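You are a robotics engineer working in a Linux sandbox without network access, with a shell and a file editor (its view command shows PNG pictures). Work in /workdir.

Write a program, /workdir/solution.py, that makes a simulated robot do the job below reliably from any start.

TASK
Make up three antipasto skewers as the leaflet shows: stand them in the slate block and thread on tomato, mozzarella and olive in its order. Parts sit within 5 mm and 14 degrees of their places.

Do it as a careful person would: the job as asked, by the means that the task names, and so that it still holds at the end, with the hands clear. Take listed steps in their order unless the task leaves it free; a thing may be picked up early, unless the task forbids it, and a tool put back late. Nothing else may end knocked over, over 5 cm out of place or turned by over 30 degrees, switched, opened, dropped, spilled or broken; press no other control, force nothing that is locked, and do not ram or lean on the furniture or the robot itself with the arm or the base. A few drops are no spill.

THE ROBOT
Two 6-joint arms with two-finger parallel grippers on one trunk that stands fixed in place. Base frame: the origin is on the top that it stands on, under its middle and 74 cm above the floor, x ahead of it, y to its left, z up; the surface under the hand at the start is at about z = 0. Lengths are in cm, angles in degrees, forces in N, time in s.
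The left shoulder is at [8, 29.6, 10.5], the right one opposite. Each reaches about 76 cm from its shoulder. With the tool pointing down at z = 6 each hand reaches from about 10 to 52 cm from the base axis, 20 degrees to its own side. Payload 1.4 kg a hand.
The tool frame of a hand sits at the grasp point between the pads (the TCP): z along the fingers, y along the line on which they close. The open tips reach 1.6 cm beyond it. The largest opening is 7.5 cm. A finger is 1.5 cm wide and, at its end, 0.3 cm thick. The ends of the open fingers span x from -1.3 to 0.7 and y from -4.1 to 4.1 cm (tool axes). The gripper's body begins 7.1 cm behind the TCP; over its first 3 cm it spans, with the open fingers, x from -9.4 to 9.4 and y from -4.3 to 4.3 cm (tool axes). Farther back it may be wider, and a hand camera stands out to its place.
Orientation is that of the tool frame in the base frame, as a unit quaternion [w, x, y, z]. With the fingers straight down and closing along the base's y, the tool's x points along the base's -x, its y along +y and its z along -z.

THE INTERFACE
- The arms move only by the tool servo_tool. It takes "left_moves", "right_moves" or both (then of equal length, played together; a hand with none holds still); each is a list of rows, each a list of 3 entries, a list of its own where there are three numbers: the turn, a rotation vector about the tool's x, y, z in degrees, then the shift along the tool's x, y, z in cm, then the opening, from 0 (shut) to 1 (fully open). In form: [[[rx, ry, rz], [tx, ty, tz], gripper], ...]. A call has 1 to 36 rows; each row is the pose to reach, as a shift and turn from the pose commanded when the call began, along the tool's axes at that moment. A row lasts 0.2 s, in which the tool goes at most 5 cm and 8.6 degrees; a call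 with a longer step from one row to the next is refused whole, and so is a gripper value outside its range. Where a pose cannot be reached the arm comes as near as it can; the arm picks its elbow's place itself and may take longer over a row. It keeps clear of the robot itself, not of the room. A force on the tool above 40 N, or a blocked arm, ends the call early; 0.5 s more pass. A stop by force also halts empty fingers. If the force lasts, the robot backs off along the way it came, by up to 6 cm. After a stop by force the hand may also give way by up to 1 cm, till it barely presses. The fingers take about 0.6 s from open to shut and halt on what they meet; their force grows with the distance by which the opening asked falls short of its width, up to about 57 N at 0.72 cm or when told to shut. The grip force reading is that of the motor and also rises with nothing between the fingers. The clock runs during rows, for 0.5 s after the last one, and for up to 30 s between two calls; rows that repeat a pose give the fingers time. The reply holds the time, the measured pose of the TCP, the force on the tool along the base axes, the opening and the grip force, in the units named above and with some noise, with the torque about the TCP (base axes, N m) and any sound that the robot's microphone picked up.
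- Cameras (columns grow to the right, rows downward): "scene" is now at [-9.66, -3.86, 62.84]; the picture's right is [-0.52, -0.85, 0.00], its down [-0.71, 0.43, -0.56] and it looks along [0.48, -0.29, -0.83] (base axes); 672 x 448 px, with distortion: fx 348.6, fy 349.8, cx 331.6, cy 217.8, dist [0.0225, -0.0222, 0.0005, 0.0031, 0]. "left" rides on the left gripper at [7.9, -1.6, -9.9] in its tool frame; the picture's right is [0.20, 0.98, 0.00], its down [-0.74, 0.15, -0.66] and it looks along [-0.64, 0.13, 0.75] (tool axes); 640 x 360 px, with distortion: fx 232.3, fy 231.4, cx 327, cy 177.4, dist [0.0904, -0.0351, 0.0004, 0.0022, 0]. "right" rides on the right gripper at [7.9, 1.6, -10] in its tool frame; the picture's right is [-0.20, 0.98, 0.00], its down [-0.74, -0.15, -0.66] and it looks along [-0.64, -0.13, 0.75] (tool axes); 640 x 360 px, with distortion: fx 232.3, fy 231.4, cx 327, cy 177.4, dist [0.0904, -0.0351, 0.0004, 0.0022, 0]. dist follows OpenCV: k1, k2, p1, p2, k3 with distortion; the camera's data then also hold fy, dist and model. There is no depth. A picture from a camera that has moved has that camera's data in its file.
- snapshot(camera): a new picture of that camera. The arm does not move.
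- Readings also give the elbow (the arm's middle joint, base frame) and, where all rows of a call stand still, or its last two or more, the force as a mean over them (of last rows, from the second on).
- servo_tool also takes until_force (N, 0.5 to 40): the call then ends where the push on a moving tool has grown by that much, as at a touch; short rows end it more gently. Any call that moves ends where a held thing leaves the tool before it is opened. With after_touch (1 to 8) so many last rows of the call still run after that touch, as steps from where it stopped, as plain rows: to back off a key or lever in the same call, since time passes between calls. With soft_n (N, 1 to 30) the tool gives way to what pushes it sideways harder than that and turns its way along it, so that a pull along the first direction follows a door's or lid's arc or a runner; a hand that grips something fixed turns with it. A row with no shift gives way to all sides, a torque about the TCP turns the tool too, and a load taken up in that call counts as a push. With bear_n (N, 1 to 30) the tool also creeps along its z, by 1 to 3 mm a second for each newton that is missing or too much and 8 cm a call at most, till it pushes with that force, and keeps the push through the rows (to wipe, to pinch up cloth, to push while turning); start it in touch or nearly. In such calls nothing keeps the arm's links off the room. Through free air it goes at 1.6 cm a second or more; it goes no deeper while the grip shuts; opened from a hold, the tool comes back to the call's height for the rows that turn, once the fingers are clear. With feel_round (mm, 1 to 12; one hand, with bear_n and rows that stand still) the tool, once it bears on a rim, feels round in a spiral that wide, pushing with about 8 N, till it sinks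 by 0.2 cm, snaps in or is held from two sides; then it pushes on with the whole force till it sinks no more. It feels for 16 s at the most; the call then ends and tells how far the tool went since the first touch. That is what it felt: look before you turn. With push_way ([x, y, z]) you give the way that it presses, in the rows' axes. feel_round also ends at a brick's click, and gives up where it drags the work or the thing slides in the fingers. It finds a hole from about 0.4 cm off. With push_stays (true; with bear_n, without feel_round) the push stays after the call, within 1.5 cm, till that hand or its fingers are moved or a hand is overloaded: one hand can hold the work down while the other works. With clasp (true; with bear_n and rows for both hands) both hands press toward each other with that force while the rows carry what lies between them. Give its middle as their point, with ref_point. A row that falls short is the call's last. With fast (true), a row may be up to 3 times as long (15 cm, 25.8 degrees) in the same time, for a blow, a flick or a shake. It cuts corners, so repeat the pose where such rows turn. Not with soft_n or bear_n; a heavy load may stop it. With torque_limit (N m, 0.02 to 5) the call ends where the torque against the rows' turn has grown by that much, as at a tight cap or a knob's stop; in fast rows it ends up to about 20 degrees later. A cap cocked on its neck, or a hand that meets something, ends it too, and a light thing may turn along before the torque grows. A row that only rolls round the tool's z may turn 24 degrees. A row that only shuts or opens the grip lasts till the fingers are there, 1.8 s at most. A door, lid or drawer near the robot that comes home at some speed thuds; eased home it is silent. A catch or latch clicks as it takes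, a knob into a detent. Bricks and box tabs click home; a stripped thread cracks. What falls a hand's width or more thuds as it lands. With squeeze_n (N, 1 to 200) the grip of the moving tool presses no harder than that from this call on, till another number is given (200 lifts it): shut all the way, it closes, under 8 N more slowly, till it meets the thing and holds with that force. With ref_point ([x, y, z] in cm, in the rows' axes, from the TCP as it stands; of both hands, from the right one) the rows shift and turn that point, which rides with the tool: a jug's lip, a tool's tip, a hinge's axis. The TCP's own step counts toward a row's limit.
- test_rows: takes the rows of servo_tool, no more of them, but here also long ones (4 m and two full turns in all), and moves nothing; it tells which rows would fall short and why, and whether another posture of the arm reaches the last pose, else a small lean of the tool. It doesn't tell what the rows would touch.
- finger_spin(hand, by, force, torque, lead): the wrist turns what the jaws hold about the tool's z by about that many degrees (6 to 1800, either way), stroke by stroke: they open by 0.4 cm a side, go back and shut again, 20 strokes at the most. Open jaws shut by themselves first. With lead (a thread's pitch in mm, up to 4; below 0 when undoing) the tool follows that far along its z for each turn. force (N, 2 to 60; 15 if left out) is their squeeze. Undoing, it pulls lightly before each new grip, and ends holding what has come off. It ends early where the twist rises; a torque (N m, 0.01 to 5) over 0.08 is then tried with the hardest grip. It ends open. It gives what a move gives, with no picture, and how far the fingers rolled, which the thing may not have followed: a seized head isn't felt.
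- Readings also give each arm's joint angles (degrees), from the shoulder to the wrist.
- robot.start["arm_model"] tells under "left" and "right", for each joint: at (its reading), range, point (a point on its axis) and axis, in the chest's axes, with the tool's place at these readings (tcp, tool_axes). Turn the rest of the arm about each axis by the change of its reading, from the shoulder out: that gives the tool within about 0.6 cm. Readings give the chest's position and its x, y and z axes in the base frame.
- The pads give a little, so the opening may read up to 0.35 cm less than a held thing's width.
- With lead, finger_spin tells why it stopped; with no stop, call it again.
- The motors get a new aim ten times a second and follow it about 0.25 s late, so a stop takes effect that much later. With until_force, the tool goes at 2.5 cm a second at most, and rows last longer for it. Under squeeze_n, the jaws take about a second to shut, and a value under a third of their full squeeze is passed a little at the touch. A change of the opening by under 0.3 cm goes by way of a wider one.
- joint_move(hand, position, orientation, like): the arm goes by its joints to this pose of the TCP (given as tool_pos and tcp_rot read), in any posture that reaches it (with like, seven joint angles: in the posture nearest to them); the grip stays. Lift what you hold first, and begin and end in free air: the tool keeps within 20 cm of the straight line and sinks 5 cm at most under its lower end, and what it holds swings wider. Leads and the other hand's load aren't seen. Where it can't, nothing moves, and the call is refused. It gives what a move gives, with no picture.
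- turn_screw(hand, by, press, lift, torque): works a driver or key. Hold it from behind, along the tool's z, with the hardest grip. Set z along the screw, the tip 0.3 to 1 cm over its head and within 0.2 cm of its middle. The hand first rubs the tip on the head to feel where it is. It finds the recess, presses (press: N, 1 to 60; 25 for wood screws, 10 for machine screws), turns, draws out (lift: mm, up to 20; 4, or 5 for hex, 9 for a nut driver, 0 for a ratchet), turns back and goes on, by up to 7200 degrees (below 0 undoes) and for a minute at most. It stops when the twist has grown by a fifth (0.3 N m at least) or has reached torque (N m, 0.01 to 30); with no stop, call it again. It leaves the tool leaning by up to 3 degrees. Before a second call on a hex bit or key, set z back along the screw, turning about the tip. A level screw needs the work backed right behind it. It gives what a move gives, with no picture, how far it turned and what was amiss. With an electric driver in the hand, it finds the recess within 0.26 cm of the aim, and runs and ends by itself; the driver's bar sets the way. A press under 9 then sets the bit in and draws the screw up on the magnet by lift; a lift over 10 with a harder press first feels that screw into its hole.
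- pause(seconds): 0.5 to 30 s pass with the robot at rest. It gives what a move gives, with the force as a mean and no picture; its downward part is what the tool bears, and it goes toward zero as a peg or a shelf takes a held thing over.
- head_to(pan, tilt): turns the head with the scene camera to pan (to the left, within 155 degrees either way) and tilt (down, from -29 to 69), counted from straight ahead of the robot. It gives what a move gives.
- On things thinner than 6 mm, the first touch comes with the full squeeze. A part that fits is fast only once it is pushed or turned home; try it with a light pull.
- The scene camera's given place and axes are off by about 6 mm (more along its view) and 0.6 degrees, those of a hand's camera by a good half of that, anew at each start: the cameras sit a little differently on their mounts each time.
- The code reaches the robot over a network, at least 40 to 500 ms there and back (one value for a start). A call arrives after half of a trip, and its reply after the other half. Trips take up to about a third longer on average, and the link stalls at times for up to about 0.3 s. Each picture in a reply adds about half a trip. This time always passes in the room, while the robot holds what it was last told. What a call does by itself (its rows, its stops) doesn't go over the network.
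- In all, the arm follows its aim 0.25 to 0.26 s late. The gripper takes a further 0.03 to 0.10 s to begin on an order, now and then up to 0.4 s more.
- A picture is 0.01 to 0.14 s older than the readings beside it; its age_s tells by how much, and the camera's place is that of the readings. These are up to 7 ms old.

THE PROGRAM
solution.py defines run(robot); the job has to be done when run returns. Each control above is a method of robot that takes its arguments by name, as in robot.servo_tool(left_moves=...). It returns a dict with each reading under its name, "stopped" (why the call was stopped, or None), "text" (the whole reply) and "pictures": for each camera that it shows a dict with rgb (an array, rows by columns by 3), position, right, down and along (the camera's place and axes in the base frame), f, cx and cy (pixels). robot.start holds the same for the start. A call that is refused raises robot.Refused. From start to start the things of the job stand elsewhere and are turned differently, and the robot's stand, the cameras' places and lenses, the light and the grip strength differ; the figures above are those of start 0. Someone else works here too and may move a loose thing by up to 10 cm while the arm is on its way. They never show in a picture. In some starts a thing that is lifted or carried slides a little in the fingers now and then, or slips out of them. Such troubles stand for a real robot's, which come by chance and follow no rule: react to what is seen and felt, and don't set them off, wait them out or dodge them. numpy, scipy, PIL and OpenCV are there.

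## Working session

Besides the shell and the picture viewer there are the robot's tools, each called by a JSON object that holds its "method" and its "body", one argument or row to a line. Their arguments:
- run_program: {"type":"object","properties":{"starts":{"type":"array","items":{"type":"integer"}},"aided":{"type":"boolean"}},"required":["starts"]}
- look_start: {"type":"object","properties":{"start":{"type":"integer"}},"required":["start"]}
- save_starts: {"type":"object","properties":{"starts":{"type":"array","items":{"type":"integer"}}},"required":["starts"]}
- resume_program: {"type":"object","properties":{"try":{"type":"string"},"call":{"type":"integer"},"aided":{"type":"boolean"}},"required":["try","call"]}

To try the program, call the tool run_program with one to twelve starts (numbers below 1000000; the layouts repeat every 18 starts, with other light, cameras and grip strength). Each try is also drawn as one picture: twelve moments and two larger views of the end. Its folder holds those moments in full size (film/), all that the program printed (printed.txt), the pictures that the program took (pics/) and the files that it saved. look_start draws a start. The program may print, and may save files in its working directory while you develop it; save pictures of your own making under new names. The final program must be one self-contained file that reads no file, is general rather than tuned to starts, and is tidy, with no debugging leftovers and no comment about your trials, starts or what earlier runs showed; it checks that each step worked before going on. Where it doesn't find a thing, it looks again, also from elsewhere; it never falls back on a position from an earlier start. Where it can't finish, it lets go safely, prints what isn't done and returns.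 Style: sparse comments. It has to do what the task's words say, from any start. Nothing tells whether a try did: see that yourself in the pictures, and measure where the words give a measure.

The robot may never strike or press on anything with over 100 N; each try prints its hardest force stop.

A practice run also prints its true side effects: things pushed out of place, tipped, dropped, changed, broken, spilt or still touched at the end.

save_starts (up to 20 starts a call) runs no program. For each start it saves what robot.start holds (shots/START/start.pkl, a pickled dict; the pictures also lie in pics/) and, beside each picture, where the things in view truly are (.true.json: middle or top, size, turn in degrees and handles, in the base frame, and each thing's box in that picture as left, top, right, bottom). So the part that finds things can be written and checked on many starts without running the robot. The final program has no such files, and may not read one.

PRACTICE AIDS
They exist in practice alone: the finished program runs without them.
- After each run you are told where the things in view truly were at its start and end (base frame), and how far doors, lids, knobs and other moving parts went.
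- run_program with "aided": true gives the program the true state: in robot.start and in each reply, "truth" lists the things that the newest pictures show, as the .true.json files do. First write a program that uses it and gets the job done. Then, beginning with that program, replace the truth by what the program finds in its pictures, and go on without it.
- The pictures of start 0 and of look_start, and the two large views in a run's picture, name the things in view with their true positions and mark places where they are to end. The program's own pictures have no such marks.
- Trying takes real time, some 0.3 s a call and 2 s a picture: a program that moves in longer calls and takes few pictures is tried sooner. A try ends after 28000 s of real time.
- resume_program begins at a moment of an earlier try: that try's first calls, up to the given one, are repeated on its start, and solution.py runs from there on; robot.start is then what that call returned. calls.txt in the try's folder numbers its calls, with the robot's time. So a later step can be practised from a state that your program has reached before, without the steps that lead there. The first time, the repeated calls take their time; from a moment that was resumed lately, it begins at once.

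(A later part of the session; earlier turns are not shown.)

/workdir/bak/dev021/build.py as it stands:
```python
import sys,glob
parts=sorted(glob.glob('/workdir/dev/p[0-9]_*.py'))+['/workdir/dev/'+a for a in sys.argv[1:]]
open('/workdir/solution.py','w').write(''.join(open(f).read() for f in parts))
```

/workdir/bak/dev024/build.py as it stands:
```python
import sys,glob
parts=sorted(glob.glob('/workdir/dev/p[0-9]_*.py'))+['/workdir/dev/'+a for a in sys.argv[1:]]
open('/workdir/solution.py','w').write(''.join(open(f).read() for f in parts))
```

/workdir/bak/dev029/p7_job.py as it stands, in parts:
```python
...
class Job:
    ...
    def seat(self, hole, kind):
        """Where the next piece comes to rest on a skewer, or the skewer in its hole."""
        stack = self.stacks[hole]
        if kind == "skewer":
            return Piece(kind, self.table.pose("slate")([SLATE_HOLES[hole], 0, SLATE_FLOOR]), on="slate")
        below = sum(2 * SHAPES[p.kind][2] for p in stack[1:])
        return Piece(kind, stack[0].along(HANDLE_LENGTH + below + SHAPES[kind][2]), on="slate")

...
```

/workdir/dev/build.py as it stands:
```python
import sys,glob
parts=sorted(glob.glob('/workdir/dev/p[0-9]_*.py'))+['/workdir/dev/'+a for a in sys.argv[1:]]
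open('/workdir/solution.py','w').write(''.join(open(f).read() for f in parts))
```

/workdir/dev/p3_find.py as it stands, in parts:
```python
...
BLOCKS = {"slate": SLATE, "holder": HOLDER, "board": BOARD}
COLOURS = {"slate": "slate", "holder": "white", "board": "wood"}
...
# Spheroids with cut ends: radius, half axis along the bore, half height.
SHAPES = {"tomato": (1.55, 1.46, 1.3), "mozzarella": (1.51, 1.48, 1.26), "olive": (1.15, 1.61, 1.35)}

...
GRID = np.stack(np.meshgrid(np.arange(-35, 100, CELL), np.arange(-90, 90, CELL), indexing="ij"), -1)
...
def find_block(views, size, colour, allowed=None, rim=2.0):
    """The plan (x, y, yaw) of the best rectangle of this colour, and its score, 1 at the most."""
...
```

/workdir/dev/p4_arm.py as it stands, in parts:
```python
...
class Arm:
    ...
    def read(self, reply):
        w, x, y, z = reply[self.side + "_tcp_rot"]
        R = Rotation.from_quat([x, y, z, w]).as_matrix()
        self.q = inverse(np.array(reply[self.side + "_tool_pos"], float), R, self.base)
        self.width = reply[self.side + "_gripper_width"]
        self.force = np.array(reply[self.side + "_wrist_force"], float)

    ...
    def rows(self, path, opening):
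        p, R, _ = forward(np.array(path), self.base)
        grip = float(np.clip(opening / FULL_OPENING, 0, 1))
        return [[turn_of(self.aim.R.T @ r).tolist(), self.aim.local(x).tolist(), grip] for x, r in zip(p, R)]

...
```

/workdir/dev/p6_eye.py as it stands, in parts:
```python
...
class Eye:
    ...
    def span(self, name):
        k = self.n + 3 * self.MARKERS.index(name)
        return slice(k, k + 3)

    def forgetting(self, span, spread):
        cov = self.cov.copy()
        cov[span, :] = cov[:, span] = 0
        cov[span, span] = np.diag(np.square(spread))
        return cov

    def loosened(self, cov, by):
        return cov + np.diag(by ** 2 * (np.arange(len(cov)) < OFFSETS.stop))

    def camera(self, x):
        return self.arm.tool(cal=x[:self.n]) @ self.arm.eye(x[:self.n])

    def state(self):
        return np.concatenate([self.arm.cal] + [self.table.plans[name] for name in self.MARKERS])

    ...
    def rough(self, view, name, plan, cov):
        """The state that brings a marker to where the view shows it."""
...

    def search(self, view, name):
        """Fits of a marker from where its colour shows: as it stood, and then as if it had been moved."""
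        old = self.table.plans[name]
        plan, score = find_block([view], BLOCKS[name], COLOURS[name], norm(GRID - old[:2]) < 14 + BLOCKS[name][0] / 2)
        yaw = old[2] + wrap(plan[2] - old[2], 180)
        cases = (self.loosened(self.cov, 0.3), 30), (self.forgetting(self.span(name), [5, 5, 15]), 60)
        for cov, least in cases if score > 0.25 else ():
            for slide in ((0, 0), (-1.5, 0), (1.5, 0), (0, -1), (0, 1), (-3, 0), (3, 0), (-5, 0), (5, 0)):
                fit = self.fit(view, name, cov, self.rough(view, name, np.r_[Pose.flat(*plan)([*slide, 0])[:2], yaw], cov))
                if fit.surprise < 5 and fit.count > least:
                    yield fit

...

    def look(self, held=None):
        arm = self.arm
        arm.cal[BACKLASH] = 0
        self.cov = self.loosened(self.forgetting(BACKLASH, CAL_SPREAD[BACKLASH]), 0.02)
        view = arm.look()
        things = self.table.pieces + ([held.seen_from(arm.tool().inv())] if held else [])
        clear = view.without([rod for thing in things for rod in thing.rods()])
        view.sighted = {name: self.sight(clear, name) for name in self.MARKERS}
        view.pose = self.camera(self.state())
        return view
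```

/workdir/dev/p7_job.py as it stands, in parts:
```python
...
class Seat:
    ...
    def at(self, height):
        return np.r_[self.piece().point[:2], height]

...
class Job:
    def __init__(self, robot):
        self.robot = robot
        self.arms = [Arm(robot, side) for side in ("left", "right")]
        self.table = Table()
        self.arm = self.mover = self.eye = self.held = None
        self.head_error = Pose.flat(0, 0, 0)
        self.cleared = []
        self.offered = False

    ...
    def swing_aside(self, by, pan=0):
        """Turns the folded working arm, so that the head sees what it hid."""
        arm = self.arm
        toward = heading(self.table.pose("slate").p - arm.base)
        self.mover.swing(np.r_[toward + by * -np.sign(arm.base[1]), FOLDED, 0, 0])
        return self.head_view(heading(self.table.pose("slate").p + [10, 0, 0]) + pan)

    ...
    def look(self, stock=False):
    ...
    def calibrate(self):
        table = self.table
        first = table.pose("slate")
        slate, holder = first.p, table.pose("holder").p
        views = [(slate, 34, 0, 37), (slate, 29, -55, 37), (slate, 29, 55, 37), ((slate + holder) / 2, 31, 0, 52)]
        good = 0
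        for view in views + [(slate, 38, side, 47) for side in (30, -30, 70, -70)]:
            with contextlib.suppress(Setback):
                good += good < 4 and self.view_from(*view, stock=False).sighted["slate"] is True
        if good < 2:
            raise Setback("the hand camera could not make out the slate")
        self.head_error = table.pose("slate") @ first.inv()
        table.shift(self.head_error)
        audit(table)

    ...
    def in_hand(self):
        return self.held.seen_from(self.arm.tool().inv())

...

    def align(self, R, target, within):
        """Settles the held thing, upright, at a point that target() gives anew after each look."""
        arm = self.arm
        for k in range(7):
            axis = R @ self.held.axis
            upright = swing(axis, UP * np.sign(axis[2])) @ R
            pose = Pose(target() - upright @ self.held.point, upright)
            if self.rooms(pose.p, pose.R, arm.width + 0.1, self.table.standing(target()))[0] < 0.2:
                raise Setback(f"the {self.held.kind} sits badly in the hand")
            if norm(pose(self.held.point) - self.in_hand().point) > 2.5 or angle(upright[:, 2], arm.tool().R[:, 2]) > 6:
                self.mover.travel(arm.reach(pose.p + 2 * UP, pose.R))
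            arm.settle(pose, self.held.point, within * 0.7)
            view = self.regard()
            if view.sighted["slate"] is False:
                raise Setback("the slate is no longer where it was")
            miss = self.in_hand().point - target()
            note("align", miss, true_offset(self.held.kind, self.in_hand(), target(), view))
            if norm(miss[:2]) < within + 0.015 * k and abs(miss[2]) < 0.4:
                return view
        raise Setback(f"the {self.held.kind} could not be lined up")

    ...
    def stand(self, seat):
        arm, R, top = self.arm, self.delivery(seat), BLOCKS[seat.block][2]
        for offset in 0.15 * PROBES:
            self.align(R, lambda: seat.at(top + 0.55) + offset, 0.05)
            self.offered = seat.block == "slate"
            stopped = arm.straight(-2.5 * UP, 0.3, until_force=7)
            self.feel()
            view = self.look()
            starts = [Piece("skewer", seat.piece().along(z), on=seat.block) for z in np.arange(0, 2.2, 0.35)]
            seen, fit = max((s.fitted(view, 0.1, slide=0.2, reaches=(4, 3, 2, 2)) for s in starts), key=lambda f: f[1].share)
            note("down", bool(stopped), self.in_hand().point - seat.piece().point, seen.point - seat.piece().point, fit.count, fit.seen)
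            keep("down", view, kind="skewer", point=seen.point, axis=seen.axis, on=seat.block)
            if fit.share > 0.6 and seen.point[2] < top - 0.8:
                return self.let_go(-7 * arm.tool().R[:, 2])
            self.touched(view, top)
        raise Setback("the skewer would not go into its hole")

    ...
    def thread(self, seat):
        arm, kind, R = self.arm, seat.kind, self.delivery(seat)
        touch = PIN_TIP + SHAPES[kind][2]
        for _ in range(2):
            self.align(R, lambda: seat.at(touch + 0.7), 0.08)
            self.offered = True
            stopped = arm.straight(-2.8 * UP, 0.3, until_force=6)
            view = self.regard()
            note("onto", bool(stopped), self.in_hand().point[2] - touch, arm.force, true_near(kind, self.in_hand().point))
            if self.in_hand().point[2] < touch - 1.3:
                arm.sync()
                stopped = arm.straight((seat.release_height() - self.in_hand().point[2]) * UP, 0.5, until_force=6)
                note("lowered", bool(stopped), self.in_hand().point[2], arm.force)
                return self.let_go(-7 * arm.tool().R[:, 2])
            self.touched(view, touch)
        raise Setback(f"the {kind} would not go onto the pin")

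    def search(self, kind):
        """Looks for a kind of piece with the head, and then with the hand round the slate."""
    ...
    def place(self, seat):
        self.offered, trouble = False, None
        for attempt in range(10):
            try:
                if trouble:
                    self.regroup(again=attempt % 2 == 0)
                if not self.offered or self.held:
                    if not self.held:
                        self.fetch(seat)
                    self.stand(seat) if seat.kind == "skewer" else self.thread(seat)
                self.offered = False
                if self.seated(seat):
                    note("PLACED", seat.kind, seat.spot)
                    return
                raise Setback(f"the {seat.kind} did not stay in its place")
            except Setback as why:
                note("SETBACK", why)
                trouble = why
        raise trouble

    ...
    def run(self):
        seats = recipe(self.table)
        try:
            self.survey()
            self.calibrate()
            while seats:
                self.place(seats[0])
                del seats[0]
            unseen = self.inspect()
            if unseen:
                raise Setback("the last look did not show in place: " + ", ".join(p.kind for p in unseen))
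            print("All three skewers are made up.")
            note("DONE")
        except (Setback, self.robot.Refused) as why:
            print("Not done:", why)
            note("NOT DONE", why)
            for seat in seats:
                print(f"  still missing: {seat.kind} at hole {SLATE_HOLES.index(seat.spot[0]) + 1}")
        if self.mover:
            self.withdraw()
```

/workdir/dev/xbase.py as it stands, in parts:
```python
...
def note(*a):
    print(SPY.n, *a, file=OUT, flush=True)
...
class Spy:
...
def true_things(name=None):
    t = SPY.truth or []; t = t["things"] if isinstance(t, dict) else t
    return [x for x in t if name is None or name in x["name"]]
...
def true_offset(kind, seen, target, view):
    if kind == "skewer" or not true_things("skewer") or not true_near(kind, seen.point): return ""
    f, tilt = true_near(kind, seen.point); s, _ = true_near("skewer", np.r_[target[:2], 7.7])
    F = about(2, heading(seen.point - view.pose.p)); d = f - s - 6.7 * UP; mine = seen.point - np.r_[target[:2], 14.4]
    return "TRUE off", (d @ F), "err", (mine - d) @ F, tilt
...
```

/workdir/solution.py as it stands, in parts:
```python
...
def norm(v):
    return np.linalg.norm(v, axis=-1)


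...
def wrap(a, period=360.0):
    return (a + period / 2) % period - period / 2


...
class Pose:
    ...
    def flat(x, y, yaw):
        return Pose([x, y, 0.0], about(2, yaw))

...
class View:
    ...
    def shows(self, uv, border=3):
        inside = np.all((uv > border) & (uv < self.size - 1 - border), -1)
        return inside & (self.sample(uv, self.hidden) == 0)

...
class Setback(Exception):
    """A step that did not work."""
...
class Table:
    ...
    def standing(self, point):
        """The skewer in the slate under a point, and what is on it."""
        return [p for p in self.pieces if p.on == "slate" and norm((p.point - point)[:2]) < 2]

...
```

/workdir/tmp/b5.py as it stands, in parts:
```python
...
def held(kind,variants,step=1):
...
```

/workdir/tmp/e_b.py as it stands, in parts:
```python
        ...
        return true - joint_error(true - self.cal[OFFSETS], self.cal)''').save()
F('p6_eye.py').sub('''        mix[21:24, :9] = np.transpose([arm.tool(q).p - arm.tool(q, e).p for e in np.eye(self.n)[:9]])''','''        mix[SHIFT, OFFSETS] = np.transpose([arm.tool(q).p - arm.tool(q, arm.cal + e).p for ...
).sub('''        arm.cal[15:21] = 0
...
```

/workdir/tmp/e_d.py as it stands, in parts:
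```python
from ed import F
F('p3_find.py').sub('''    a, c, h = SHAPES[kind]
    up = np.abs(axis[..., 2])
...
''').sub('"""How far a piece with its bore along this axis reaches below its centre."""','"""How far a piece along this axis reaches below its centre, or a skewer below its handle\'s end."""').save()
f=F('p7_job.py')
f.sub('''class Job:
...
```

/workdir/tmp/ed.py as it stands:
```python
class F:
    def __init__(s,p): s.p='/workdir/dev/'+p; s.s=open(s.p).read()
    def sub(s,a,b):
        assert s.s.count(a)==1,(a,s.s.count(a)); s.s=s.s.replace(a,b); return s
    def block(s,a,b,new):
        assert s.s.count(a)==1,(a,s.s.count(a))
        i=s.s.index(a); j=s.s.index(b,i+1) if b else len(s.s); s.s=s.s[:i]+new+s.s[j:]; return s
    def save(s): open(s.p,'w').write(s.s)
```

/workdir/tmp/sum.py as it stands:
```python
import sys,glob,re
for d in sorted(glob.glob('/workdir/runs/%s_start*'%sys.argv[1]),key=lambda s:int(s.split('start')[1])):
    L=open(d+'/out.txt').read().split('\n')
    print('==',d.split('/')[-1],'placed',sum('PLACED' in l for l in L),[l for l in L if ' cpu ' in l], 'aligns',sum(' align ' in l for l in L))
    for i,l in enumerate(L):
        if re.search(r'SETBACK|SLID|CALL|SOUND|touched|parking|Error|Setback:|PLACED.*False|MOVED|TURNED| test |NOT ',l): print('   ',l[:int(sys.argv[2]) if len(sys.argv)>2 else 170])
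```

```bash
cd /workdir; cp -r dev bak/dev032b 2>/dev/null; for d in runs/03[0-2]_*; do echo == $d; grep -A1 "searched" $d/out.txt | grep -v "^--" | paste - - | cut -c1-150; done | head -150; cat tmp/r1.py; cat tmp/s7.py tmp/s8.py
```

```text
== runs/030_start133
108       searched slate 118 108 [ 0.01  0.   -0.  ]	108     sight slate 118 108 4.1
== runs/031_start133
114       searched slate 123 109 [ 0. -0. -0.]	114     sight slate 123 109 0.4
126       searched slate 117 97 [ 0. -0. -0.]	126     sight slate 117 97 0.8
176       searched slate 77 65 [ 0. -0. -0.]	176     sight slate 77 65 0.8
== runs/032_start126
28       searched slate 151 151 [-0.44 -0.11  0.04]	28     sight slate 151 151 2.8
241       searched slate 67 38 [-0.  0.  0.]	241     sight slate 67 38 0.8
265       searched holder 105 62 [-0.05  0.07  0.23]	265     sight holder 105 62 0.3
267       searched holder 105 42 [-0.  0.  0.]	267     sight holder 105 42 0.3
271       searched holder 105 61 [-0. -0. -0.]	271     sight holder 105 61 0.4
== runs/032_start128
25       searched slate 169 168 [-1.02  0.54  0.08]	25     sight slate 169 168 2.1
56       searched holder 94 85 [-0.  0.  0.]	56     sight holder 94 85 0.9
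157       searched holder 74 66 [-0.  0. -0.]	157     sight holder 74 66 0.9
163       searched slate 122 101 [-0.05 -0.11 -0.27]	163     sight slate 122 101 1.8
165       searched slate 126 104 [ 0.01  0.   -0.02]	165     sight slate 126 104 1.5
169       searched slate 125 108 [-0.01  0.    0.01]	169     sight slate 125 108 2.6
213       searched holder 100 89 [-0.  0. -0.]	213     sight holder 100 89 1.2
273       searched holder 72 63 [-0.  0. -0.]	273     sight holder 72 63 0.8
306       searched slate 77 63 [0.01 0.   0.02]	306     sight slate 77 63 4.7
306       searched holder 104 95 [-0. -0. -0.]	306     sight holder 104 95 2.0
308       searched slate 61 50 [ 0.   -0.    0.01]	308     sight slate 61 50 4.2
312       searched slate 93 76 [ 1.13 -1.13  0.11]	312     sight slate 93 76 0.9
317       searched slate 48 32 [-0.    0.01 -0.  ]	317     sight slate 48 32 3.3
319       searched slate 103 91 [-0.03  0.05 -0.07]	319     sight slate 103 91 3.8
319       searched holder 83 78 [0.   0.   0.01]	319     sight holder 83 78 2.9
326       searched slate 115 103 [-0.51  0.62  0.04]	326     sight slate 115 103 1.5
== runs/032_start129
306       searched holder 80 70 [-0.  0. -0.]	306     sight holder 80 70 0.7
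339       searched holder 32 27 [0. 0. 0.]	339     sight holder 32 27 0.5
344       searched holder 32 27 [0. 0. 0.]	344     sight holder 32 27 0.4
== runs/032_start130
328       searched slate 62 54 [-0.  0.  0.]	328     sight slate 62 54 0.7
== runs/032_start132
25       searched slate 192 191 [-0.89 -0.36  0.02]	25     sight slate 192 191 1.5
== runs/032_start136
152       searched holder 39 34 [0. 0. 0.]	152     sight holder 39 34 0.7
223       searched slate 54 46 [-0. -0.  0.]	223     sight slate 54 46 0.9
== runs/032_start138
25       searched slate 172 171 [-0.51  0.53 -0.24]	25     sight slate 172 171 2.3
113       searched holder 101 77 [ 0.   -0.   -0.01]	113     sight holder 101 77 1.9
177       searched holder 100 94 [-0. -0.  0.]	177     sight holder 100 94 2.8
303       searched holder 91 72 [-0.  0.  0.]	303     sight holder 91 72 1.1
306       searched holder 90 71 [-0. -0.  0.]	306     sight holder 90 71 1.0
311       searched holder 91 73 [-0. -0. -0.]	311     sight holder 91 73 1.0
328       searched holder 90 75 [-0.  0.  0.]	328     sight holder 90 75 0.5
391       searched holder 87 68 [-0. -0.  0.]	391     sight holder 87 68 0.6
426       searched holder 105 93 [ 0.  0. -0.]	426     sight holder 105 93 2.1
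== runs/032_start139
25       searched slate 195 194 [ 0.79 -0.88  0.22]	25     sight slate 195 194 1.8
223       searched holder 51 51 [-0.  0.  0.]	223     sight holder 51 51 0.8
312       searched holder 31 27 [ 0.  0. -0.]	312     sight holder 31 27 0.6
== runs/032_start140
25       searched slate 171 169 [ 0.24 -0.08 -0.22]	25     sight slate 171 169 2.0
257       searched holder 70 59 [0. 0. 0.]	257     sight holder 70 59 0.4
263       searched holder 38 32 [ 0. -0.  0.]	263     sight holder 38 32 0.7
== runs/032_start143
25       searched slate 132 132 [-0.33  0.93 -0.06]	25     sight slate 132 132 1.7
from lib import *
import re
# replay hand pictures through Eye:  run [upto] [draw calls]
def replay(run,upto=10**9,show=(),verbose=True):
    R=Replay(run); job=Job(R); table=job.table
    for l in open(f'/workdir/runs/{run}/out.txt'):
        m=re.match(r'\d+ find (slate|holder) \[.*?\] \S+ \[(.*?)\]',l)
        if m: table.plans[m[1]]=np.array(m[2].split(),float)
    arm,other=sorted(job.arms,key=lambda arm:norm(table.pose('slate').p-arm.base))
    other.q=np.r_[other.q[0],FOLDED,other.q[4:]]
    eye=Eye(arm,table); T=pickle.load(open(f'/workdir/runs/{run}/truths.pkl','rb')); ims=[]
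    table.pieces=[Piece('skewer',table.pose('holder')([x,0,HOLDER_FLOOR]),on='holder') for x in HOLDER_HOLES]
    K={k['shot']:k for k in kept(run) if k['tag']=='held'}
    for i,((n,_),name) in enumerate(zip(T,shotnames(run))):
        if 'scene' in name or n>upto: continue
        R.name=name; held=None
        if i+1 in K:
            k=K[i+1]; held=Piece(k['kind'],k['point'],k['axis']).seen_from(Pose(*k['tool'])); arm.width=.15 if k['kind']=='skewer' else 2.8
        cal=arm.cal.copy()
        globals()['CALL']=n
        v=eye.look(held)
        if verbose: print(n,'q',arm.q.round(),'cal',arm.cal[:9],'slate',table.plans['slate'],v.sighted)
        if n in show:
            im=cv2.resize(bgr(v),None,fx=2,fy=2,interpolation=cv2.INTER_CUBIC)
            for name in Eye.MARKERS: draw(im,v.project(table.pose(name)(edges_of(name,table.plans[name],v)[0])),sc=2)
            ims.append(im)
    if ims: tile(ims,1,'tmp/a.png')
    return job,eye
if __name__=='__main__':
    import lib
    lib.note=lambda *a: print('     ',*a)
    replay(sys.argv[1].replace('/','_start'),int(sys.argv[2]),[int(a) for a in sys.argv[3:]])
import glob,re,collections,numpy as np,sys
S=[];E={}
for d in glob.glob('/workdir/runs/%s_*'%sys.argv[1]):
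    L=open(d+'/out.txt').read().split('\n'); kind=None; last=None
    for i,l in enumerate(L):
        m=re.search(r'regard (\w+)',l)
        if m: kind=m[1]
        if ' align ' in l:
            n=l.split()[0]; s=[x.split() for x in L[max(i-8,0):i] if x.startswith(n+' ') and ' sight slate' in x]
            S.append((int(s[0][4])/int(s[0][3]) if s else 0,int(s[0][3]) if s else 0,d[-12:],n))
        m=re.search(r"'err', array\(\[(.*?)\]",l)
        if m: last=np.array([float(x) for x in m[1].split(',')])
        if ' onto ' in l and last is not None: E.setdefault(kind,[]).append(last); last=None
        if ' down ' in l: E.setdefault('down',[]).append([l.split()[2]=='True'])
print([(round(a,2),*b) for a,*b in sorted(S)[:10]], len(S))
for k,v in E.items(): print(k,len(v),np.mean(v,0).round(2),np.std(v,0).round(2),np.sort(np.abs(v),0)[-3:].T.tolist())
from lib import *
import re
# per placed piece: rise at last track, fresh regard move, final error
rows={}
for d in sorted(glob.glob('/workdir/runs/%s_*'%sys.argv[1])):
    rise=None;errs=[]
    for l in open(d+'/out.txt'):
        m=re.match(r'\d+ track (\w+) .*?\] \[(.*?)\] \S+ \(array\(\[(.*?)\]\), (\d+)',l)
        if m and m[1]!='skewer':
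            p=np.array(m[2].split(),float); t=np.array(m[3].split(','),float); kind=m[1]
            rise=p[2]-SHAPES[kind][2]-(1.2 if t[2]>2 else 0) if int(m[4])<10 else None; dep=[]; errs=[]
        m=re.search(r'regard (\w+) .* depth (\S+) at \[(.*?)\] (\S+)',l)
        if m and rise is not None: dep.append(float(m[2])); at=np.array(m[3].split(),float); w=float(m[4])
        m=re.search(r"'err', array\(\[(.*?)\]",l)
        if m: errs.append(np.array(m[1].split(','),float))
        if ' onto ' in l and rise is not None and errs:
            e=np.mean(errs,0); rows.setdefault(kind,[]).append(np.r_[rise,dep[0],dep[-1],at[0],at[2],w,e[0],e[2]]); rise=None
print('rise dep0 depN atx atz width ex ez')
for k,v in rows.items():
    v=np.array(v); v=v[np.abs(v[:,6])<.6]; print(k,len(v),v.mean(0),v.std(0)); print('   corr with ex',np.corrcoef(v.T)[6])
T={t['name']:t['size'] for t in things(133)}; print(T)
```

```bash
cd /workdir; export PYTHONPATH=$PYTHONPATH:tmp; cat > tmp/s9.py <<'E'
import glob,re,numpy as np,sys
S=[]
for d in [x for a in sys.argv[1:] for x in glob.glob('/workdir/runs/%s_*'%a)]:
    L=open(d+'/out.txt').read().split('\n')
    for i,l in enumerate(L):
        if ' align ' in l:
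            n=l.split()[0]; s=[x.split() for x in L[max(i-8,0):i] if x.startswith(n+' ') and ' sight slate' in x]
            S.append((int(s[0][3]) if s else 0,int(s[0][4]) if s else 0,d[-12:],n))
print(sorted(S)[:30],len(S))
E
python3 tmp/s9.py 032 031 030 029 028; python3 tmp/s7.py 032; python3 tmp/s8.py 032; cat tmp/lib.py
```

```text
[(17, 17, '032_start132', '244'), (18, 18, '032_start136', '281'), (18, 18, '032_start136', '283'), (19, 19, '031_start133', '309'), (19, 19, '032_start138', '358'), (19, 19, '032_start138', '360'), (19, 19, '032_start139', '292'), (19, 19, '032_start143', '474'), (20, 19, '032_start129', '300'), (20, 20, '032_start132', '340'), (21, 20, '032_start140', '267'), (21, 21, '032_start140', '269'), (22, 22, '032_start126', '276'), (25, 24, '032_start128', '267'), (25, 25, '032_start136', '119'), (26, 24, '032_start143', '373'), (26, 25, '031_start133', '219'), (26, 25, '032_start126', '206'), (26, 25, '032_start138', '239'), (26, 25, '032_start138', '241'), (26, 26, '031_start133', '374'), (26, 26, '032_start126', '204'), (26, 26, '032_start128', '147'), (26, 26, '032_start128', '151'), (26, 26, '032_start136', '208'), (26, 26, '032_start138', '143'), (26, 26, '032_start138', '389'), (26, 26, '032_start139', '145'), (27, 26, '032_start139', '214'), (27, 26, '032_start143', '371')] 227
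[(0.67, 48, '032_start128', '317'), (0.92, 26, '032_start143', '373'), (0.93, 29, '032_start138', '384'), (0.94, 33, '032_start130', '282'), (0.94, 71, '032_start138', '417'), (0.95, 20, '032_start129', '300'), (0.95, 21, '032_start140', '267'), (0.95, 110, '032_start128', '121'), (0.96, 90, '032_start139', '95'), (0.96, 49, '032_start130', '227')] 198
down 33 [0.21] [0.41] [[True, True, True]]
tomato 29 [ 0.19  0.03 -0.08] [0.08 0.05 0.06] [[0.3, 0.35, 0.42], [0.1, 0.12, 0.12], [0.15, 0.15, 0.24]]
olive 28 [0.06 0.05 0.01] [0.1  0.05 0.08] [[0.23, 0.23, 0.25], [0.12, 0.12, 0.18], [0.13, 0.17, 0.19]]
mozzarella 31 [ 0.08  0.09 -0.05] [0.18 0.21 0.08] [[0.25, 0.46, 0.76], [0.13, 0.13, 1.21], [0.13, 0.16, 0.41]]
rise dep0 depN atx atz width ex ez
tomato 27 [-0.11 -0.04 -0.   -0.09  0.72  2.92  0.18 -0.08] [0.11 0.11 0.02 0.1  0.15 0.06 0.09 0.06]
   corr with ex [-0.37 -0.01 -0.4  -0.19 -0.26 -0.22  1.   -0.74]
olive 28 [-0.06 -0.15  0.   -0.01  0.65  2.14  0.06  0.  ] [0.08 0.1  0.03 0.1  0.14 0.05 0.1  0.08]
   corr with ex [-0.6   0.32 -0.09  0.05  0.26 -0.05  1.   -0.69]
mozzarella 26 [-0.12 -0.17 -0.01 -0.04  0.62  2.83  0.12 -0.06] [0.05 0.05 0.01 0.07 0.09 0.06 0.1  0.07]
   corr with ex [-0.28  0.39 -0.47 -0.22 -0.21 -0.49  1.   -0.79]
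{'buffet skewer': [1.4, 1.4, 13.4], 'cherry tomato': [3.1, 3.1, 2.6], 'mozzarella ball': [3.0, 3.0, 2.5], 'pitted olive': [2.3, 2.3, 2.7], 'leaflet': [42.0, 19.3, 26.5], 'mozzarella tub': [12.0, 12.0, 7.6], 'beech board': [18.0, 18.0, 1.2], 'slate block': [23.0, 8.0, 2.7]}
import sys,os,json,pickle,glob,time; sys.path.insert(0,'/workdir/dev')
for f in sorted(glob.glob('/workdir/dev/p[0-9]_*.py')): exec(compile(open(f).read(),f,'exec'))
np.set_printoptions(precision=2, suppress=True, linewidth=170)
class Fake:
    def __init__(s,n): s.start=pickle.load(open(f'/workdir/shots/{n}/start.pkl','rb'))
def things(s):
    T={}
    for c in ('scene','left','right'):
        for t in json.load(open(f'/workdir/shots/{s}/pics/000_{c}.true.json'))['things']: T[(t['name'],tuple(t['centre']))]=t
    return list(T.values())
def bgr(v,dim=True):
    im=v.rgb[:,:,::-1].astype(np.uint8).copy()
    if dim: im[v.hidden>0]=im[v.hidden>0]//2+np.array([60,0,0],np.uint8)
    return im
def tile(ims,cols,fn,sc=1):
    H=max(i.shape[0] for i in ims);W=max(i.shape[1] for i in ims)
    M=np.zeros((-(-len(ims)//cols)*H,cols*W,3),np.uint8)
    for k,i in enumerate(ims): M[k//cols*H:k//cols*H+i.shape[0],k%cols*W:k%cols*W+i.shape[1]]=i
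    cv2.imwrite(fn,cv2.resize(M,None,fx=sc,fy=sc,interpolation=cv2.INTER_AREA if sc<1 else cv2.INTER_CUBIC))
def note(*a): pass
def loadpic(run,name):
    j=json.load(open(f'/workdir/runs/{run}/pics/{name}.json')); j['rgb']=cv2.imread(f'/workdir/runs/{run}/pics/{name}.png')[:,:,::-1]
    return j
def picnames(run,side): return sorted(os.path.basename(f)[:-4] for f in glob.glob(f'/workdir/runs/{run}/pics/*_{side}.png'))
class Replay:
    def __init__(s,run):
        s.run=run; n=int(run.split('start')[1]); s.num=n
        s.start=pickle.load(open(f'/workdir/shots/{n}/start.pkl','rb'))
    def snapshot(s,camera): return {'pictures':{camera:loadpic(s.run,s.name)}}
def truetable(s):
    T={t['name']:t for t in things(s)}; table=Table()
    for n,k in(('slate','slate block'),('board','beech board'),('leaflet','leaflet')):
        if k in T: table.plans[n]=np.array([*T[k]['centre'][:2],T[k]['yaw']])
    sk=[t for t in things(s) if 'skewer' in t['name']]
    sg=1 if not sk else np.sign(table.pose('slate').local(sk[0]['centre'])[0])
    table.plans['holder']=np.r_[table.pose('slate')([23*sg,0,0])[:2],table.plans['slate'][2]]
    return table
def draw(im,uv,col=(0,255,0),sc=1,off=(0,0)):
    for u in uv:
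        if np.all(np.abs(u)<5000): cv2.circle(im,tuple(((u-off+.5)*sc*16-8).round().astype(int)),10,col,-1,cv2.LINE_AA,4)
import functools
@functools.cache
def kept(run): return pickle.load(open(f'/workdir/runs/{run}/keep.pkl','rb'))
@functools.cache
def shotnames(run): return [n for n in sorted(picnames(run,'right')+picnames(run,'left')+picnames(run,'scene'),key=lambda n:int(n.split('_')[0])) if n[:4]!='000_']
def keptview(run,k):
    v=View(loadpic(run,shotnames(run)[k['shot']-1])); v.pose=Pose(*k['pose'])
    if 'hidden' in k: v.hidden=np.unpackbits(k['hidden']).reshape(v.hidden.shape)*np.uint8(255)
    return v
```

```bash
cd /workdir; export PYTHONPATH=$PYTHONPATH:tmp; cat > tmp/e_1.py <<'E'
from ed import F
F('p6_eye.py').block('''    def search(self, view, name):''','''    def look(self, held=None):''','''    def search(self, view, name, cov):
        """Fits of a marker from where its colour shows."""
        old = self.table.plans[name]
        plan, score = find_block([view], BLOCKS[name], COLOURS[name], norm(GRID - old[:2]) < 14 + BLOCKS[name][0] / 2)
        yaw = old[2] + wrap(plan[2] - old[2], 180)
        for slide in ((0, 0), (-1.5, 0), (1.5, 0), (0, -1), (0, 1), (-3, 0), (3, 0), (-5, 0), (5, 0)) if score > 0.25 else ():
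            fit = self.fit(view, name, cov, self.rough(view, name, np.r_[Pose.flat(*plan)([*slide, 0])[:2], yaw], cov))
            if fit.surprise < 5 and fit.count > 30:
                yield fit

    def sight(self, view, name):
        """Corrects the state by a marker. Tells whether it matched, or None if too little of it shows."""
        view.pose = self.camera(self.state())
        fit = first = self.fit(view, name, self.cov)
        if fit.seen > 30 and fit.share < 0.88:
            for other in self.search(view, name, self.loosened(self.cov, 0.3)):
                fit = max(fit, other, key=lambda f: f.merit)
                if fit.share > 0.88:
                    break
            note("      searched", name, fit.seen, fit.count, fit.x[self.span(name)] - self.table.plans[name])
        if fit.seen > 30 and fit.share < 0.7:
            # That the marker itself was moved is believed only on a much better match.
            fits = self.search(view, name, self.forgetting(self.span(name), [5, 5, 15]))
            fit = next((f for f in fits if f.share > 0.9 and f.merit > max(70, 1.5 * fit.merit)), fit)
            note("      MOVED", name, fit.seen, fit.count, fit.x[self.span(name)] - self.table.plans[name]) if fit.share > 0.9 else None
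        note("    sight", name, fit.seen, fit.count, round(fit.surprise, 1)) if fit.seen else None
        if fit.count >= (10 if name in self.locked else 60) and fit.share > 0.78 and fit.surprise < 7:
            self.arm.cal, self.cov = fit.x[:self.n], (fit.cov + fit.cov.T) / 2
            self.locked.add(name)
            for each in self.MARKERS:
                self.table.place(each, fit.x[self.span(each)])
            return True
        return False if first.seen >= 14 else None

''').save()
F('p3_find.py').sub('{"tomato": (1.55, 1.46, 1.3), "mozzarella": (1.51, 1.48, 1.26), "olive": (1.15, 1.61, 1.35)}','{"tomato": (1.53, 1.44, 1.29), "mozzarella": (1.495, 1.465, 1.25), "olive": (1.145, 1.6, 1.345)}').save()
f=F('p7_job.py')
f.sub('''    def align(self, R, target, within):
        """Settles the held thing, upright, at a point that target() gives anew after each look."""
        arm = self.arm
        for k in range(7):
''','''    def align(self, R, seat, height, within, offset=0):
        """Settles the held thing, upright, at this height over its seat."""
        arm = self.arm
        for k in range(7):
''').sub('pose = Pose(target() - upright @ self.held.point, upright)','pose = Pose(seat.at(height) + offset - upright @ self.held.point, upright)'
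).sub('self.table.standing(target()))[0] < 0.2','self.table.standing(seat.at(0)))[0] < 0.2'
).sub('''            if view.sighted["slate"] is False:
                raise Setback("the slate is no longer where it was")
            miss = self.in_hand().point - target()
            note("align", miss, true_offset(self.held.kind, self.in_hand(), target(), view))
            if norm(miss[:2]) < within + 0.015 * k and abs(miss[2]) < 0.4:
                return view
''','''            if view.sighted[seat.block] is False and k > 0:
                raise Setback(f"the {seat.block} does not show where it was")
            miss = self.in_hand().point - seat.at(height) - offset
            note("align", miss, true_offset(self.held.kind, self.in_hand(), seat.at(height), view))
            if view.sighted[seat.block] is not False and norm(miss[:2]) < within + 0.015 * k and abs(miss[2]) < 0.4:
                return
''').sub('self.align(R, lambda: seat.at(top + 0.55) + offset, 0.05)','self.align(R, seat, top + 0.55, 0.05, offset)'
).sub('self.align(R, lambda: seat.at(touch + 0.7), 0.08)','self.align(R, seat, touch + 0.7, 0.08)'
).sub('''            except Setback as why:
                note("SETBACK", why)
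''','''            except self.troubles as why:
                note("SETBACK", why, "" if isinstance(why, Setback) else traceback.format_exc())
''').sub('''        except (Setback, self.robot.Refused) as why:''','''        except self.troubles as why:'''
).sub('''        self.robot = robot
''','''        self.robot = robot
        self.troubles = Setback, robot.Refused, ValueError, cv2.error
''').sub('''            with contextlib.suppress(Setback):
                if self.held and (self.held''','''            with contextlib.suppress(*self.troubles):
                if self.held and (self.held''').sub('''            with contextlib.suppress(Setback):
                self.swing_aside(by)''','''            with contextlib.suppress(*self.troubles):
                self.swing_aside(by)''').save()
E
python3 tmp/e_1.py && python3 dev/build.py xbase.py && python3 -c "import ast;ast.parse(open('solution.py').read())"; ls shots | tr '\n' ' '
```

```text
0 1 10 1002 108 109 11 111 112 113 114 115 116 117 118 119 12 120 121 122 123 124 125 126 128 129 13 130 131 132 133 136 138 139 14 140 15 16 17 18 2 20 3 35 4 5 5003 6 7 8 9 
```

{"method": "run_program", "body": {
  "starts": [128],
  "aided": true
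}}

```text
start 128: the program ran to its end; ended at 648 s after 417 calls; force stops 0; side effects: none; picture: runs/033_start128/film.png
truly, at the start (base frame, cm): cherry tomato middle [42.3, -13.9, 1.3], turned 142.0 degrees; mozzarella ball middle [13.2, 3.5, 1.3], turned 167.0 degrees; pitted olive middle [19.1, -11.9, 2.6], turned 40.0 degrees; pitted olive middle [35.9, -10.7, 1.1], turned 156.0 degrees; mozzarella ball middle [10.2, -16.7, 1.3], turned -103.0 degrees; cherry tomato middle [32.2, -1.6, 1.3], turned -136.0 degrees; buffet skewer middle [56.6, -47.4, 7.3], turned -45.0 degrees; cherry tomato middle [29.1, 3.3, 1.3], turned -138.0 degrees; mozzarella ball middle [18.4, -23.1, 1.3], turned -180.0 degrees; pitted olive middle [4.7, -12.4, 1.4], turned -178.0 degrees; mozzarella tub middle [38.0, 30.9, 3.8], turned -54.0 degrees; slate block middle [36.4, -27.2, 1.4], turned -45.0 degrees; green olives jar middle [27.9, 42.1, 8.0], turned -38.0 degrees; beech board middle [21.2, -8.5, 0.6], turned -45.0 degrees; leaflet middle [65.1, -7.5, 13.3], turned -56.0 degrees
truly, at the end (base frame, cm): buffet skewer middle [41.7, -32.5, 7.7], turned -37.0 degrees; cherry tomato middle [41.7, -32.6, 5.9], turned 107.0 degrees; mozzarella ball middle [41.7, -32.5, 8.5], turned 85.0 degrees; pitted olive middle [36.4, -27.1, 6.0], turned 1.0 degrees; buffet skewer middle [36.4, -27.2, 7.7], turned -24.0 degrees; pitted olive middle [31.0, -21.8, 11.1], turned -25.0 degrees; mozzarella ball middle [31.0, -21.9, 8.5], turned -118.0 degrees; cherry tomato middle [31.2, -21.9, 5.9], turned -167.0 degrees; buffet skewer middle [31.1, -21.9, 7.7], turned -9.0 degrees; cherry tomato middle [36.4, -27.1, 11.1], turned 170.0 degrees; mozzarella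 ball middle [36.4, -27.3, 8.6], turned -145.0 degrees; pitted olive middle [41.7, -32.3, 11.1], turned 112.0 degrees; green olives jar middle [27.9, 42.1, 8.0], turned -38.0 degrees; mozzarella tub middle [38.0, 30.9, 3.8], turned -54.0 degrees; slate block middle [36.4, -27.2, 1.4], turned -45.0 degrees; beech board middle [21.2, -8.4, 0.6], turned -45.0 degrees
All three skewers are made up.
```

```bash
cd /workdir; export PYTHONPATH=$PYTHONPATH:tmp; python3 tmp/sum.py 033; python3 tmp/s7.py 033; grep -c PLACED runs/*/out.txt | awk -F: '{s+=$2; n+=($2>=12)} END {print s, n}'; grep "SLID\|not in the hand" runs/*/out.txt | cut -c1-170
```

```text
== 033_start128 placed 12 ['417 cpu 120.43065170899999 pictures 123'] aligns 22
    51    CALL off [-0.06 -0.04  2.6 ] [-0.23 -0.72 -5.05  5.56  0.44 -0.41] [-2.79  9.42 95.43 55.94 -1.57 -3.06] []
    52 touched 2.7 2.600734220472272 [-0.04  0.01  0.07]
    91    CALL off [-0.13 -0.03  2.38] [-0.22 -1.13 -4.37  5.15  0.54 -0.73] [  5.63  -7.34 113.98  48.41   0.03  -3.65] []
    92 touched 2.7 2.660188772803355 [-0.02  0.    0.03]
    177 parking 1.95 [21.05  0.02  3.07] [-0.75  0.66  0.02] [-0.25  0.97 -0.02]
    375 parking 4.28 [16.65 -4.91  3.02] [0.06 0.1  0.99] [-0.83  0.02 -0.55]
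[(0.93, 27, '033_start128', '255'), (0.96, 83, '033_start128', '90'), (0.96, 111, '033_start128', '125'), (0.96, 112, '033_start128', '129'), (0.97, 37, '033_start128', '278'), (0.97, 111, '033_start128', '120'), (0.97, 39, '033_start128', '50'), (0.99, 73, '033_start128', '402'), (0.99, 83, '033_start128', '88'), (0.99, 83, '033_start128', '98')] 22
down 5 [0.6] [0.49] [[True, True, True]]
tomato 3 [ 0.05  0.03 -0.05] [0.07 0.03 0.07] [[0.0, 0.01, 0.15], [0.02, 0.04, 0.06], [0.0, 0.01, 0.15]]
olive 3 [ 0.07  0.02 -0.07] [0.07 0.05 0.08] [[0.0, 0.05, 0.17], [0.04, 0.04, 0.07], [0.01, 0.02, 0.18]]
mozzarella 3 [0.01 0.02 0.06] [0.09 0.05 0.03] [[0.01, 0.08, 0.13], [0.04, 0.05, 0.08], [0.04, 0.05, 0.1]]
497 33
runs/013_start0/out.txt:    raise Setback("the " + held.kind + " is not in the hand")
runs/013_start0/out.txt:<run_path>.Setback: the olive is not in the hand
runs/015_start2/out.txt:76 SLID [ 1.54 -0.25 13.47] [-0.13  0.01 -0.99] 0.6904761904761905 29
runs/015_start2/out.txt:76 SLID [ 2.74 -0.03  8.75] [-0.3  -0.01 -0.95] 0.9047619047619048 38
runs/015_start2/out.txt:88 SLID [ 1.74 -0.48 12.75] [-0.1   0.02 -1.  ] 0.6428571428571429 27
runs/015_start2/out.txt:88 SLID [ 2.67 -0.11 11.08] [-0.18 -0.   -0.98] 0.7619047619047619 32
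runs/015_start2/out.txt:88 SLID [ 2.82 -0.03  8.42] [-0.28  0.01 -0.96] 0.9047619047619048 38
runs/015_start2/out.txt:104 SLID [ 2.49 -0.17 11.49] [-0.18  0.   -0.98] 0.7380952380952381 31
runs/015_start2/out.txt:104 SLID [ 2.42 -0.15 10.02] [-0.2   0.01 -0.98] 0.8809523809523809 37
runs/015_start2/out.txt:277 SETBACK the mozzarella is not in the hand
runs/015_start2/out.txt:389 SLID [ 0.14 -0.16  0.43] [0.98 0.01 0.18] 0.8421052631578947 16
runs/015_start2/out.txt:648 SLID [0.72 0.18 0.48] [-0.54  0.39 -0.74] 0.7368421052631579 14
runs/015_start2/out.txt:648 SLID [0.61 0.14 0.47] [-0.56  0.36 -0.74] 0.8888888888888888 16
runs/015_start6/out.txt:44 SLID [ 3.03  0.15 11.72] [-0.25  0.   -0.97] 0.6904761904761905 29
runs/015_start6/out.txt:44 SLID [2.79 0.08 8.68] [-0.3   0.   -0.95] 0.9047619047619048 38
runs/015_start6/out.txt:50 SLID [ 2.71  0.33 12.51] [-0.18 -0.03 -0.98] 0.6666666666666666 28
runs/015_start6/out.txt:50 SLID [ 3.15  0.07 10.42] [-0.27  0.01 -0.96] 0.7857142857142857 33
runs/015_start6/out.txt:50 SLID [2.84 0.06 8.51] [-0.29 -0.   -0.96] 0.9047619047619048 38
runs/015_start6/out.txt:151 SLID [ 0.36 -0.25  0.1 ] [-0.15 -0.59 -0.79] 0.7272727272727273 8
runs/015_start6/out.txt:151 SLID [-0.73 -0.09  2.1 ] [-0.12 -0.62 -0.78] 0.8461538461538461 11
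runs/019_start2/out.txt:449 SLID olive 10 13 15 17 [-0.44  0.15 -0.25] 1.0
runs/019_start7/out.txt:206 SLID tomato 10 17 14 17 [-0.12  0.01  0.2 ] 1.0
runs/019_start7/out.txt:308 SETBACK the mozzarella is not in the hand
runs/019_start7/out.txt:413 SLID olive 10 19 16 16 [-0.05 -0.03  0.05] 0.0
runs/021_start112/out.txt:425 SLID olive 11 14 16 16 [-0.01 -0.01 -0.02] 1.0
runs/021_start120/out.txt:274 SLID mozzarella 12 17 15 16 [-0.03 -0.01  0.02] 0.0
runs/021_start125/out.txt:296 SLID mozzarella 9 14 12 13 [-0.07  0.03  0.28] 1.0
runs/023_start125/out.txt:216 SLID mozzarella 9 18 12 18 [-0.05  0.35 -0.4 ] 0.0
runs/023_start125/out.txt:221 SLID mozzarella 9 17 14 14 [0.01 0.29 0.99] 1.0
runs/023_start125/out.txt:283 SLID mozzarella 11 14 15 17 [-0.02  0.04 -0.01] 1.0
runs/024_start121/out.txt:326 SLID mozzarella 10 18 15 18 [ 0.07 -0.03 -0.42] 0.0
runs/024_start122/out.txt:265 SLID mozzarella 2 17 11 21 [-0.01 -0.2  -0.83] 1.0
runs/024_start122/out.txt:269 SLID mozzarella 12 22 15 18 [-0.37 -0.07  0.52] 0.0
runs/024_start122/out.txt:400 SLID tomato 13 17 19 19 [-0.06  0.02  0.06] 0.0
runs/024_start124/out.txt:279 SLID mozzarella 12 17 15 17 [ 0.05 -0.01 -0.05] 0.0
runs/024_start125/out.txt:290 SLID mozzarella 11 15 14 15 [-0.02  0.02 -0.02] 0.0
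runs/024_start131/out.txt:220 SLID mozzarella 11 16 13 15 [-0.15 -0.    0.15] 0.0
runs/029_start133/out.txt:73 SLID skewer 26 42 31 42 [ 1.17  1.64 -1.57] 11.0
runs/031_start133/out.txt:350 SLID olive 23 36 28 36 [ 0.22  0.26 -0.42] 1.0
```

```bash
cd /workdir; awk '$1>=290 && $1<=312' runs/019_start7/out.txt | grep -v " sight \|audit" | cut -c1-220; sed -n 296,310p runs/019_start7/calls.txt | cut -c1-300; grep -h "stopped:" runs/*/out.txt | cut -d: -f2- | cut -c1-90 | sed 's/[0-9.]\+/N/g' | sort | uniq -c | sort -rn | head
```

```text
290 there mozzarella 25 0.69 True [-0.   -0.04 -0.  ] (array([ 32.4, -34.7,   8.5]), 0)
293 there mozzarella 27 0.75 True [ 0.03 -0.06  0.06] (array([ 32.4, -34.7,   8.5]), 0)
296 there mozzarella 34 0.94 True [-0.01  0.05  0.05] (array([ 32.4, -34.7,   8.5]), 0)
296 PLACED mozzarella 0
299 examine mozzarella True [ 20.92 -47.51   1.18] [0.03 0.07 1.  ] 1.53 (array([ 20.6, -47.4,   1.3]), 0)
300   grasp mozzarella [ 20.92 -47.51   1.18] lean 20.0 pitch 20.0 yaw 0.0 2.16
302 hover True [ 21.13 -47.37   1.23] (array([ 20.6, -47.4,   1.3]), 0)
304 hover True [ 21.64 -48.13   0.78] (array([ 20.6, -47.4,   1.3]), 0)
308 SETBACK the mozzarella is not in the hand
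296 470.0 s snapshot
297 471.9 s test_rows
298 475.3 s servo_tool
299 475.4 s snapshot
300 476.8 s test_rows
301 478.1 s servo_tool
302 478.2 s snapshot
303 480.1 s servo_tool
304 480.2 s snapshot
305 482.6 s servo_tool
306 484.4 s servo_tool
307 486.2 s servo_tool
308 490.1 s servo_tool
309 491.3 s servo_tool
310 493.5 s servo_tool
      5  stopped in row N (right hand): the force on the tool changed by as much as was asked; the
      1  stopped in row N (right hand): the held thing left the tool; the commanded pose is now th
      1  stopped in row N (right hand): the force on the tool passed its limit at N N (the readin
      1  stopped in row N (right hand): the force on the tool passed its limit at N N (the readi
      1  stopped in row N (left hand): the force on the tool passed its limit at N N (the reading
      1  stopped in row N (left hand): the force on the tool passed its limit at N N (the readin
```

```bash
cd /workdir; grep -l "held thing left" runs/*/out.txt; f=$(grep -l "held thing left" runs/*/out.txt); n=$(grep "held thing left" $f | cut -d' ' -f1); awk -v n=$n '$1>=n-14 && $1<=n+14' $f | grep -v " sight \|audit" | cut -c1-220; awk -v n=$n '$1>=n-8 && $1<=n+2' $(dirname $f)/calls.txt; for d in runs/0[23]*; do echo -n "$(basename $d):$(grep -c 'no longer where' $d/out.txt) "; done
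```

```text
runs/021_start115/out.txt
020_start2:1 021_start108:0 021_start111:0 021_start112:11 021_start113:1 021_start114:0 021_start115:1 021_start118:11 021_start120:1 021_start125:3 023_start112:1 023_start125:0 024_start109:0 024_start116:0 024_start117:0 024_start119:0 024_start121:1 024_start122:1 024_start123:1 024_start124:1 024_start125:1 024_start131:0 025_start7: 026_start126:0 026_start128:0 026_start129:0 026_start130:0 026_start132:0 026_start133:4 026_start136:0 026_start138:0 026_start139:0 026_start140:0 029_start133:0 030_start133:0 031_start133:1 032_start126:0 032_start128:1 032_start129:0 032_start130:1 032_start132:1 032_start136:1 032_start138:1 032_start139:0 032_start140:0 032_start143:1 033_start128:0 awk: fatal: cannot open file `$1>=n-14 && $1<=n+14' for reading: No such file or directory
awk: fatal: cannot open file `$1>=n-8 && $1<=n+2' for reading: No such file or directory
grep: runs/025_start7/out.txt: No such file or directory
```

```bash
cd /workdir; grep -n -B22 -A14 "held thing left" runs/021_start115/out.txt | grep -v " sight \|audit" | cut -c1-240; ls runs/021_start115/
```

```text
155-185 track mozzarella 28 36 True [-0.15  0.07  0.17] [ 51.68 -44.65   2.63] 0.0 (array([ 51.4, -44.6,   2.5]), 0)
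157-187 track mozzarella 27 36 True [-0.19  0.08  0.18] [ 51.65 -44.57   2.64] 0.0 (array([ 51.4, -44.6,   2.5]), 0)
158-193   regard mozzarella 0.93 14 moved [ 0.17  0.16 -0.17] depth -0.25 at [0.09 0.03 0.61] 2.85
160-200   regard mozzarella 0.69 11 moved [-0.    0.01 -0.  ] depth -0.0 at [0.09 0.04 0.61] 2.85
161-200 align [ 0.03 -0.04  0.19] ('TRUE off', array([ 0.06, -0.19,  2.2 ]), 'err', array([-0.02,  0.16, -0.05]), 1)
163-202   regard mozzarella 0.88 15 moved [0.01 0.02 0.01] depth -0.0 at [0.1  0.06 0.62] 2.85
164-202 onto False -2.0554454340801254 [ 0.9 -1.   0.9] (array([ 32.7, -34.7,  13.7]), 1)
165-203 lowered False 8.544446836704788 [ 1.7 -0.4  1.3]
167-206 there mozzarella 33 0.92 True [ 0.1  -0.    0.08] (array([ 32.6, -34.7,   8.5]), 0)
168-206 PLACED mozzarella 0
170-209 examine mozzarella True [ 32.05 -58.87   1.3 ] [0.02 0.1  0.99] 1.74 [-0.  0.  1.] (array([ 32. , -58.6,   1.3]), 0)
171-210   grasp mozzarella [ 32.05 -58.87   1.3 ] lean 20.0 pitch 20.0 yaw 0.0 2.16
173-212 track mozzarella 36 36 True [-0.11  0.15  0.19] [ 32.06 -58.82   1.45] 0.0 (array([ 32. , -58.6,   1.3]), 0)
175-214 track mozzarella 36 36 True [-0.14  0.2   0.21] [ 32.17 -58.67   1.47] 0.0 (array([ 32. , -58.6,   1.3]), 0)
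176-219   regard mozzarella 0.93 14 moved [ 0.13 -0.05 -0.23] depth -0.25 at [-0.05  0.04  0.51] 2.78
177:221    CALL servo_tool stopped: stopped in row 7 (right hand): the held thing left the tool; the commanded pose is now the measured one
178:221 SETBACK the arm was stopped on its way: stopped in row 7 (right hand): the held thing left the tool; the commanded pose is now the measured one
179-228     anchor 53 56 [-0.37 -0.26 -0.09]
180-231     anchor 71 72 [-0.34 -0.25  0.29]
184-234 examine mozzarella True [ 20.77 -47.42   1.25] [0.03 0.08 1.  ] 1.91 [-0.  0.  1.] (array([ 20.6, -47.4,   1.3]), 0)
185-235   grasp mozzarella [ 20.77 -47.42   1.25] lean 20.0 pitch 20.0 yaw 0.0 2.16
188-237 track mozzarella 36 36 True [-0.03  0.05  0.06] [ 20.76 -47.42   1.32] 0.0 (array([ 20.6, -47.4,   1.3]), 0)
191-239 track mozzarella 0 36 False [0. 0. 0.] [ 20.76 -47.42   1.26] 0.0 (array([ 24.5, -44.2,   1.3]), 0)
192-239 SETBACK the mozzarella is no longer where it was
calls.txt
film
film.png
keep.pkl
out.txt
pics
printed.txt
solution.py
truths.pkl
```

```bash
cd /workdir; cat > dev/xdrop.py <<'E'
DROP_KINDS = ("tomato", "olive", "mozzarella")
class DropSpy(Spy):
    job = None; done = set(); rng = np.random.default_rng(int(sum(map(abs, [1])) ))
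    def __getattr__(s, name):
        call = Spy.__getattr__(s, name)
        def wrapped(**k):
            job = s.job
            if name == "servo_tool" and job and job.held and job.held.kind in DROP_KINDS and not job.offered and job.held.looks > 0:
                tag = sum(p.on == "slate" for p in job.table.pieces)
                key = job.arm.side + "_moves"; rows = k[key]
                if tag not in s.done and len(rows) > 8 and "until_force" not in k:
                    s.done.add(tag)
                    cut = int(s.rng.integers(1, len(rows)))
                    res = call(**{key: rows[:cut] + [[r[0], r[1], 0.7] for r in rows[cut:cut + 1]]})
                    call(**{key: [[[0, 0, 0], [0, 0, 0], 0.7]] * 3})
                    res = dict(call(**{key: [[[0, 0, 0], [0, 0, 0], 0]] * 5}))
                    note("DROP", job.held.kind, cut, len(rows), "from", res[job.arm.side + "_tool_pos"], [(t["centre"], t["tilt"]) for t in true_things(job.held.kind) if "tub" not in t["name"] and "jar" not in t["name"]])
                    res["stopped"] = "test drop"
                    return res
            return call(**k)
        return wrapped
def run(robot):
    global SPY
    SPY = DropSpy(robot)
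    SPY.rng = np.random.default_rng(int(abs(robot.start["left_tool_pos"][0] * 100)))
    t0 = time.process_time()
    try:
        SPY.job = Job(SPY)
        SPY.job.run()
    except Exception:
        note(traceback.format_exc())
    note("cpu", time.process_time() - t0, "pictures", SPY.shots)
    pickle.dump(KEEP, open("keep.pkl", "wb")); pickle.dump(TRUTHS, open("truths.pkl", "wb"))
E
python3 dev/build.py xbase.py xdrop.py; sed -i 's/SETBACK|SLID/SETBACK|DROP|SLID/' tmp/sum.py
```

```text
(no output)
```

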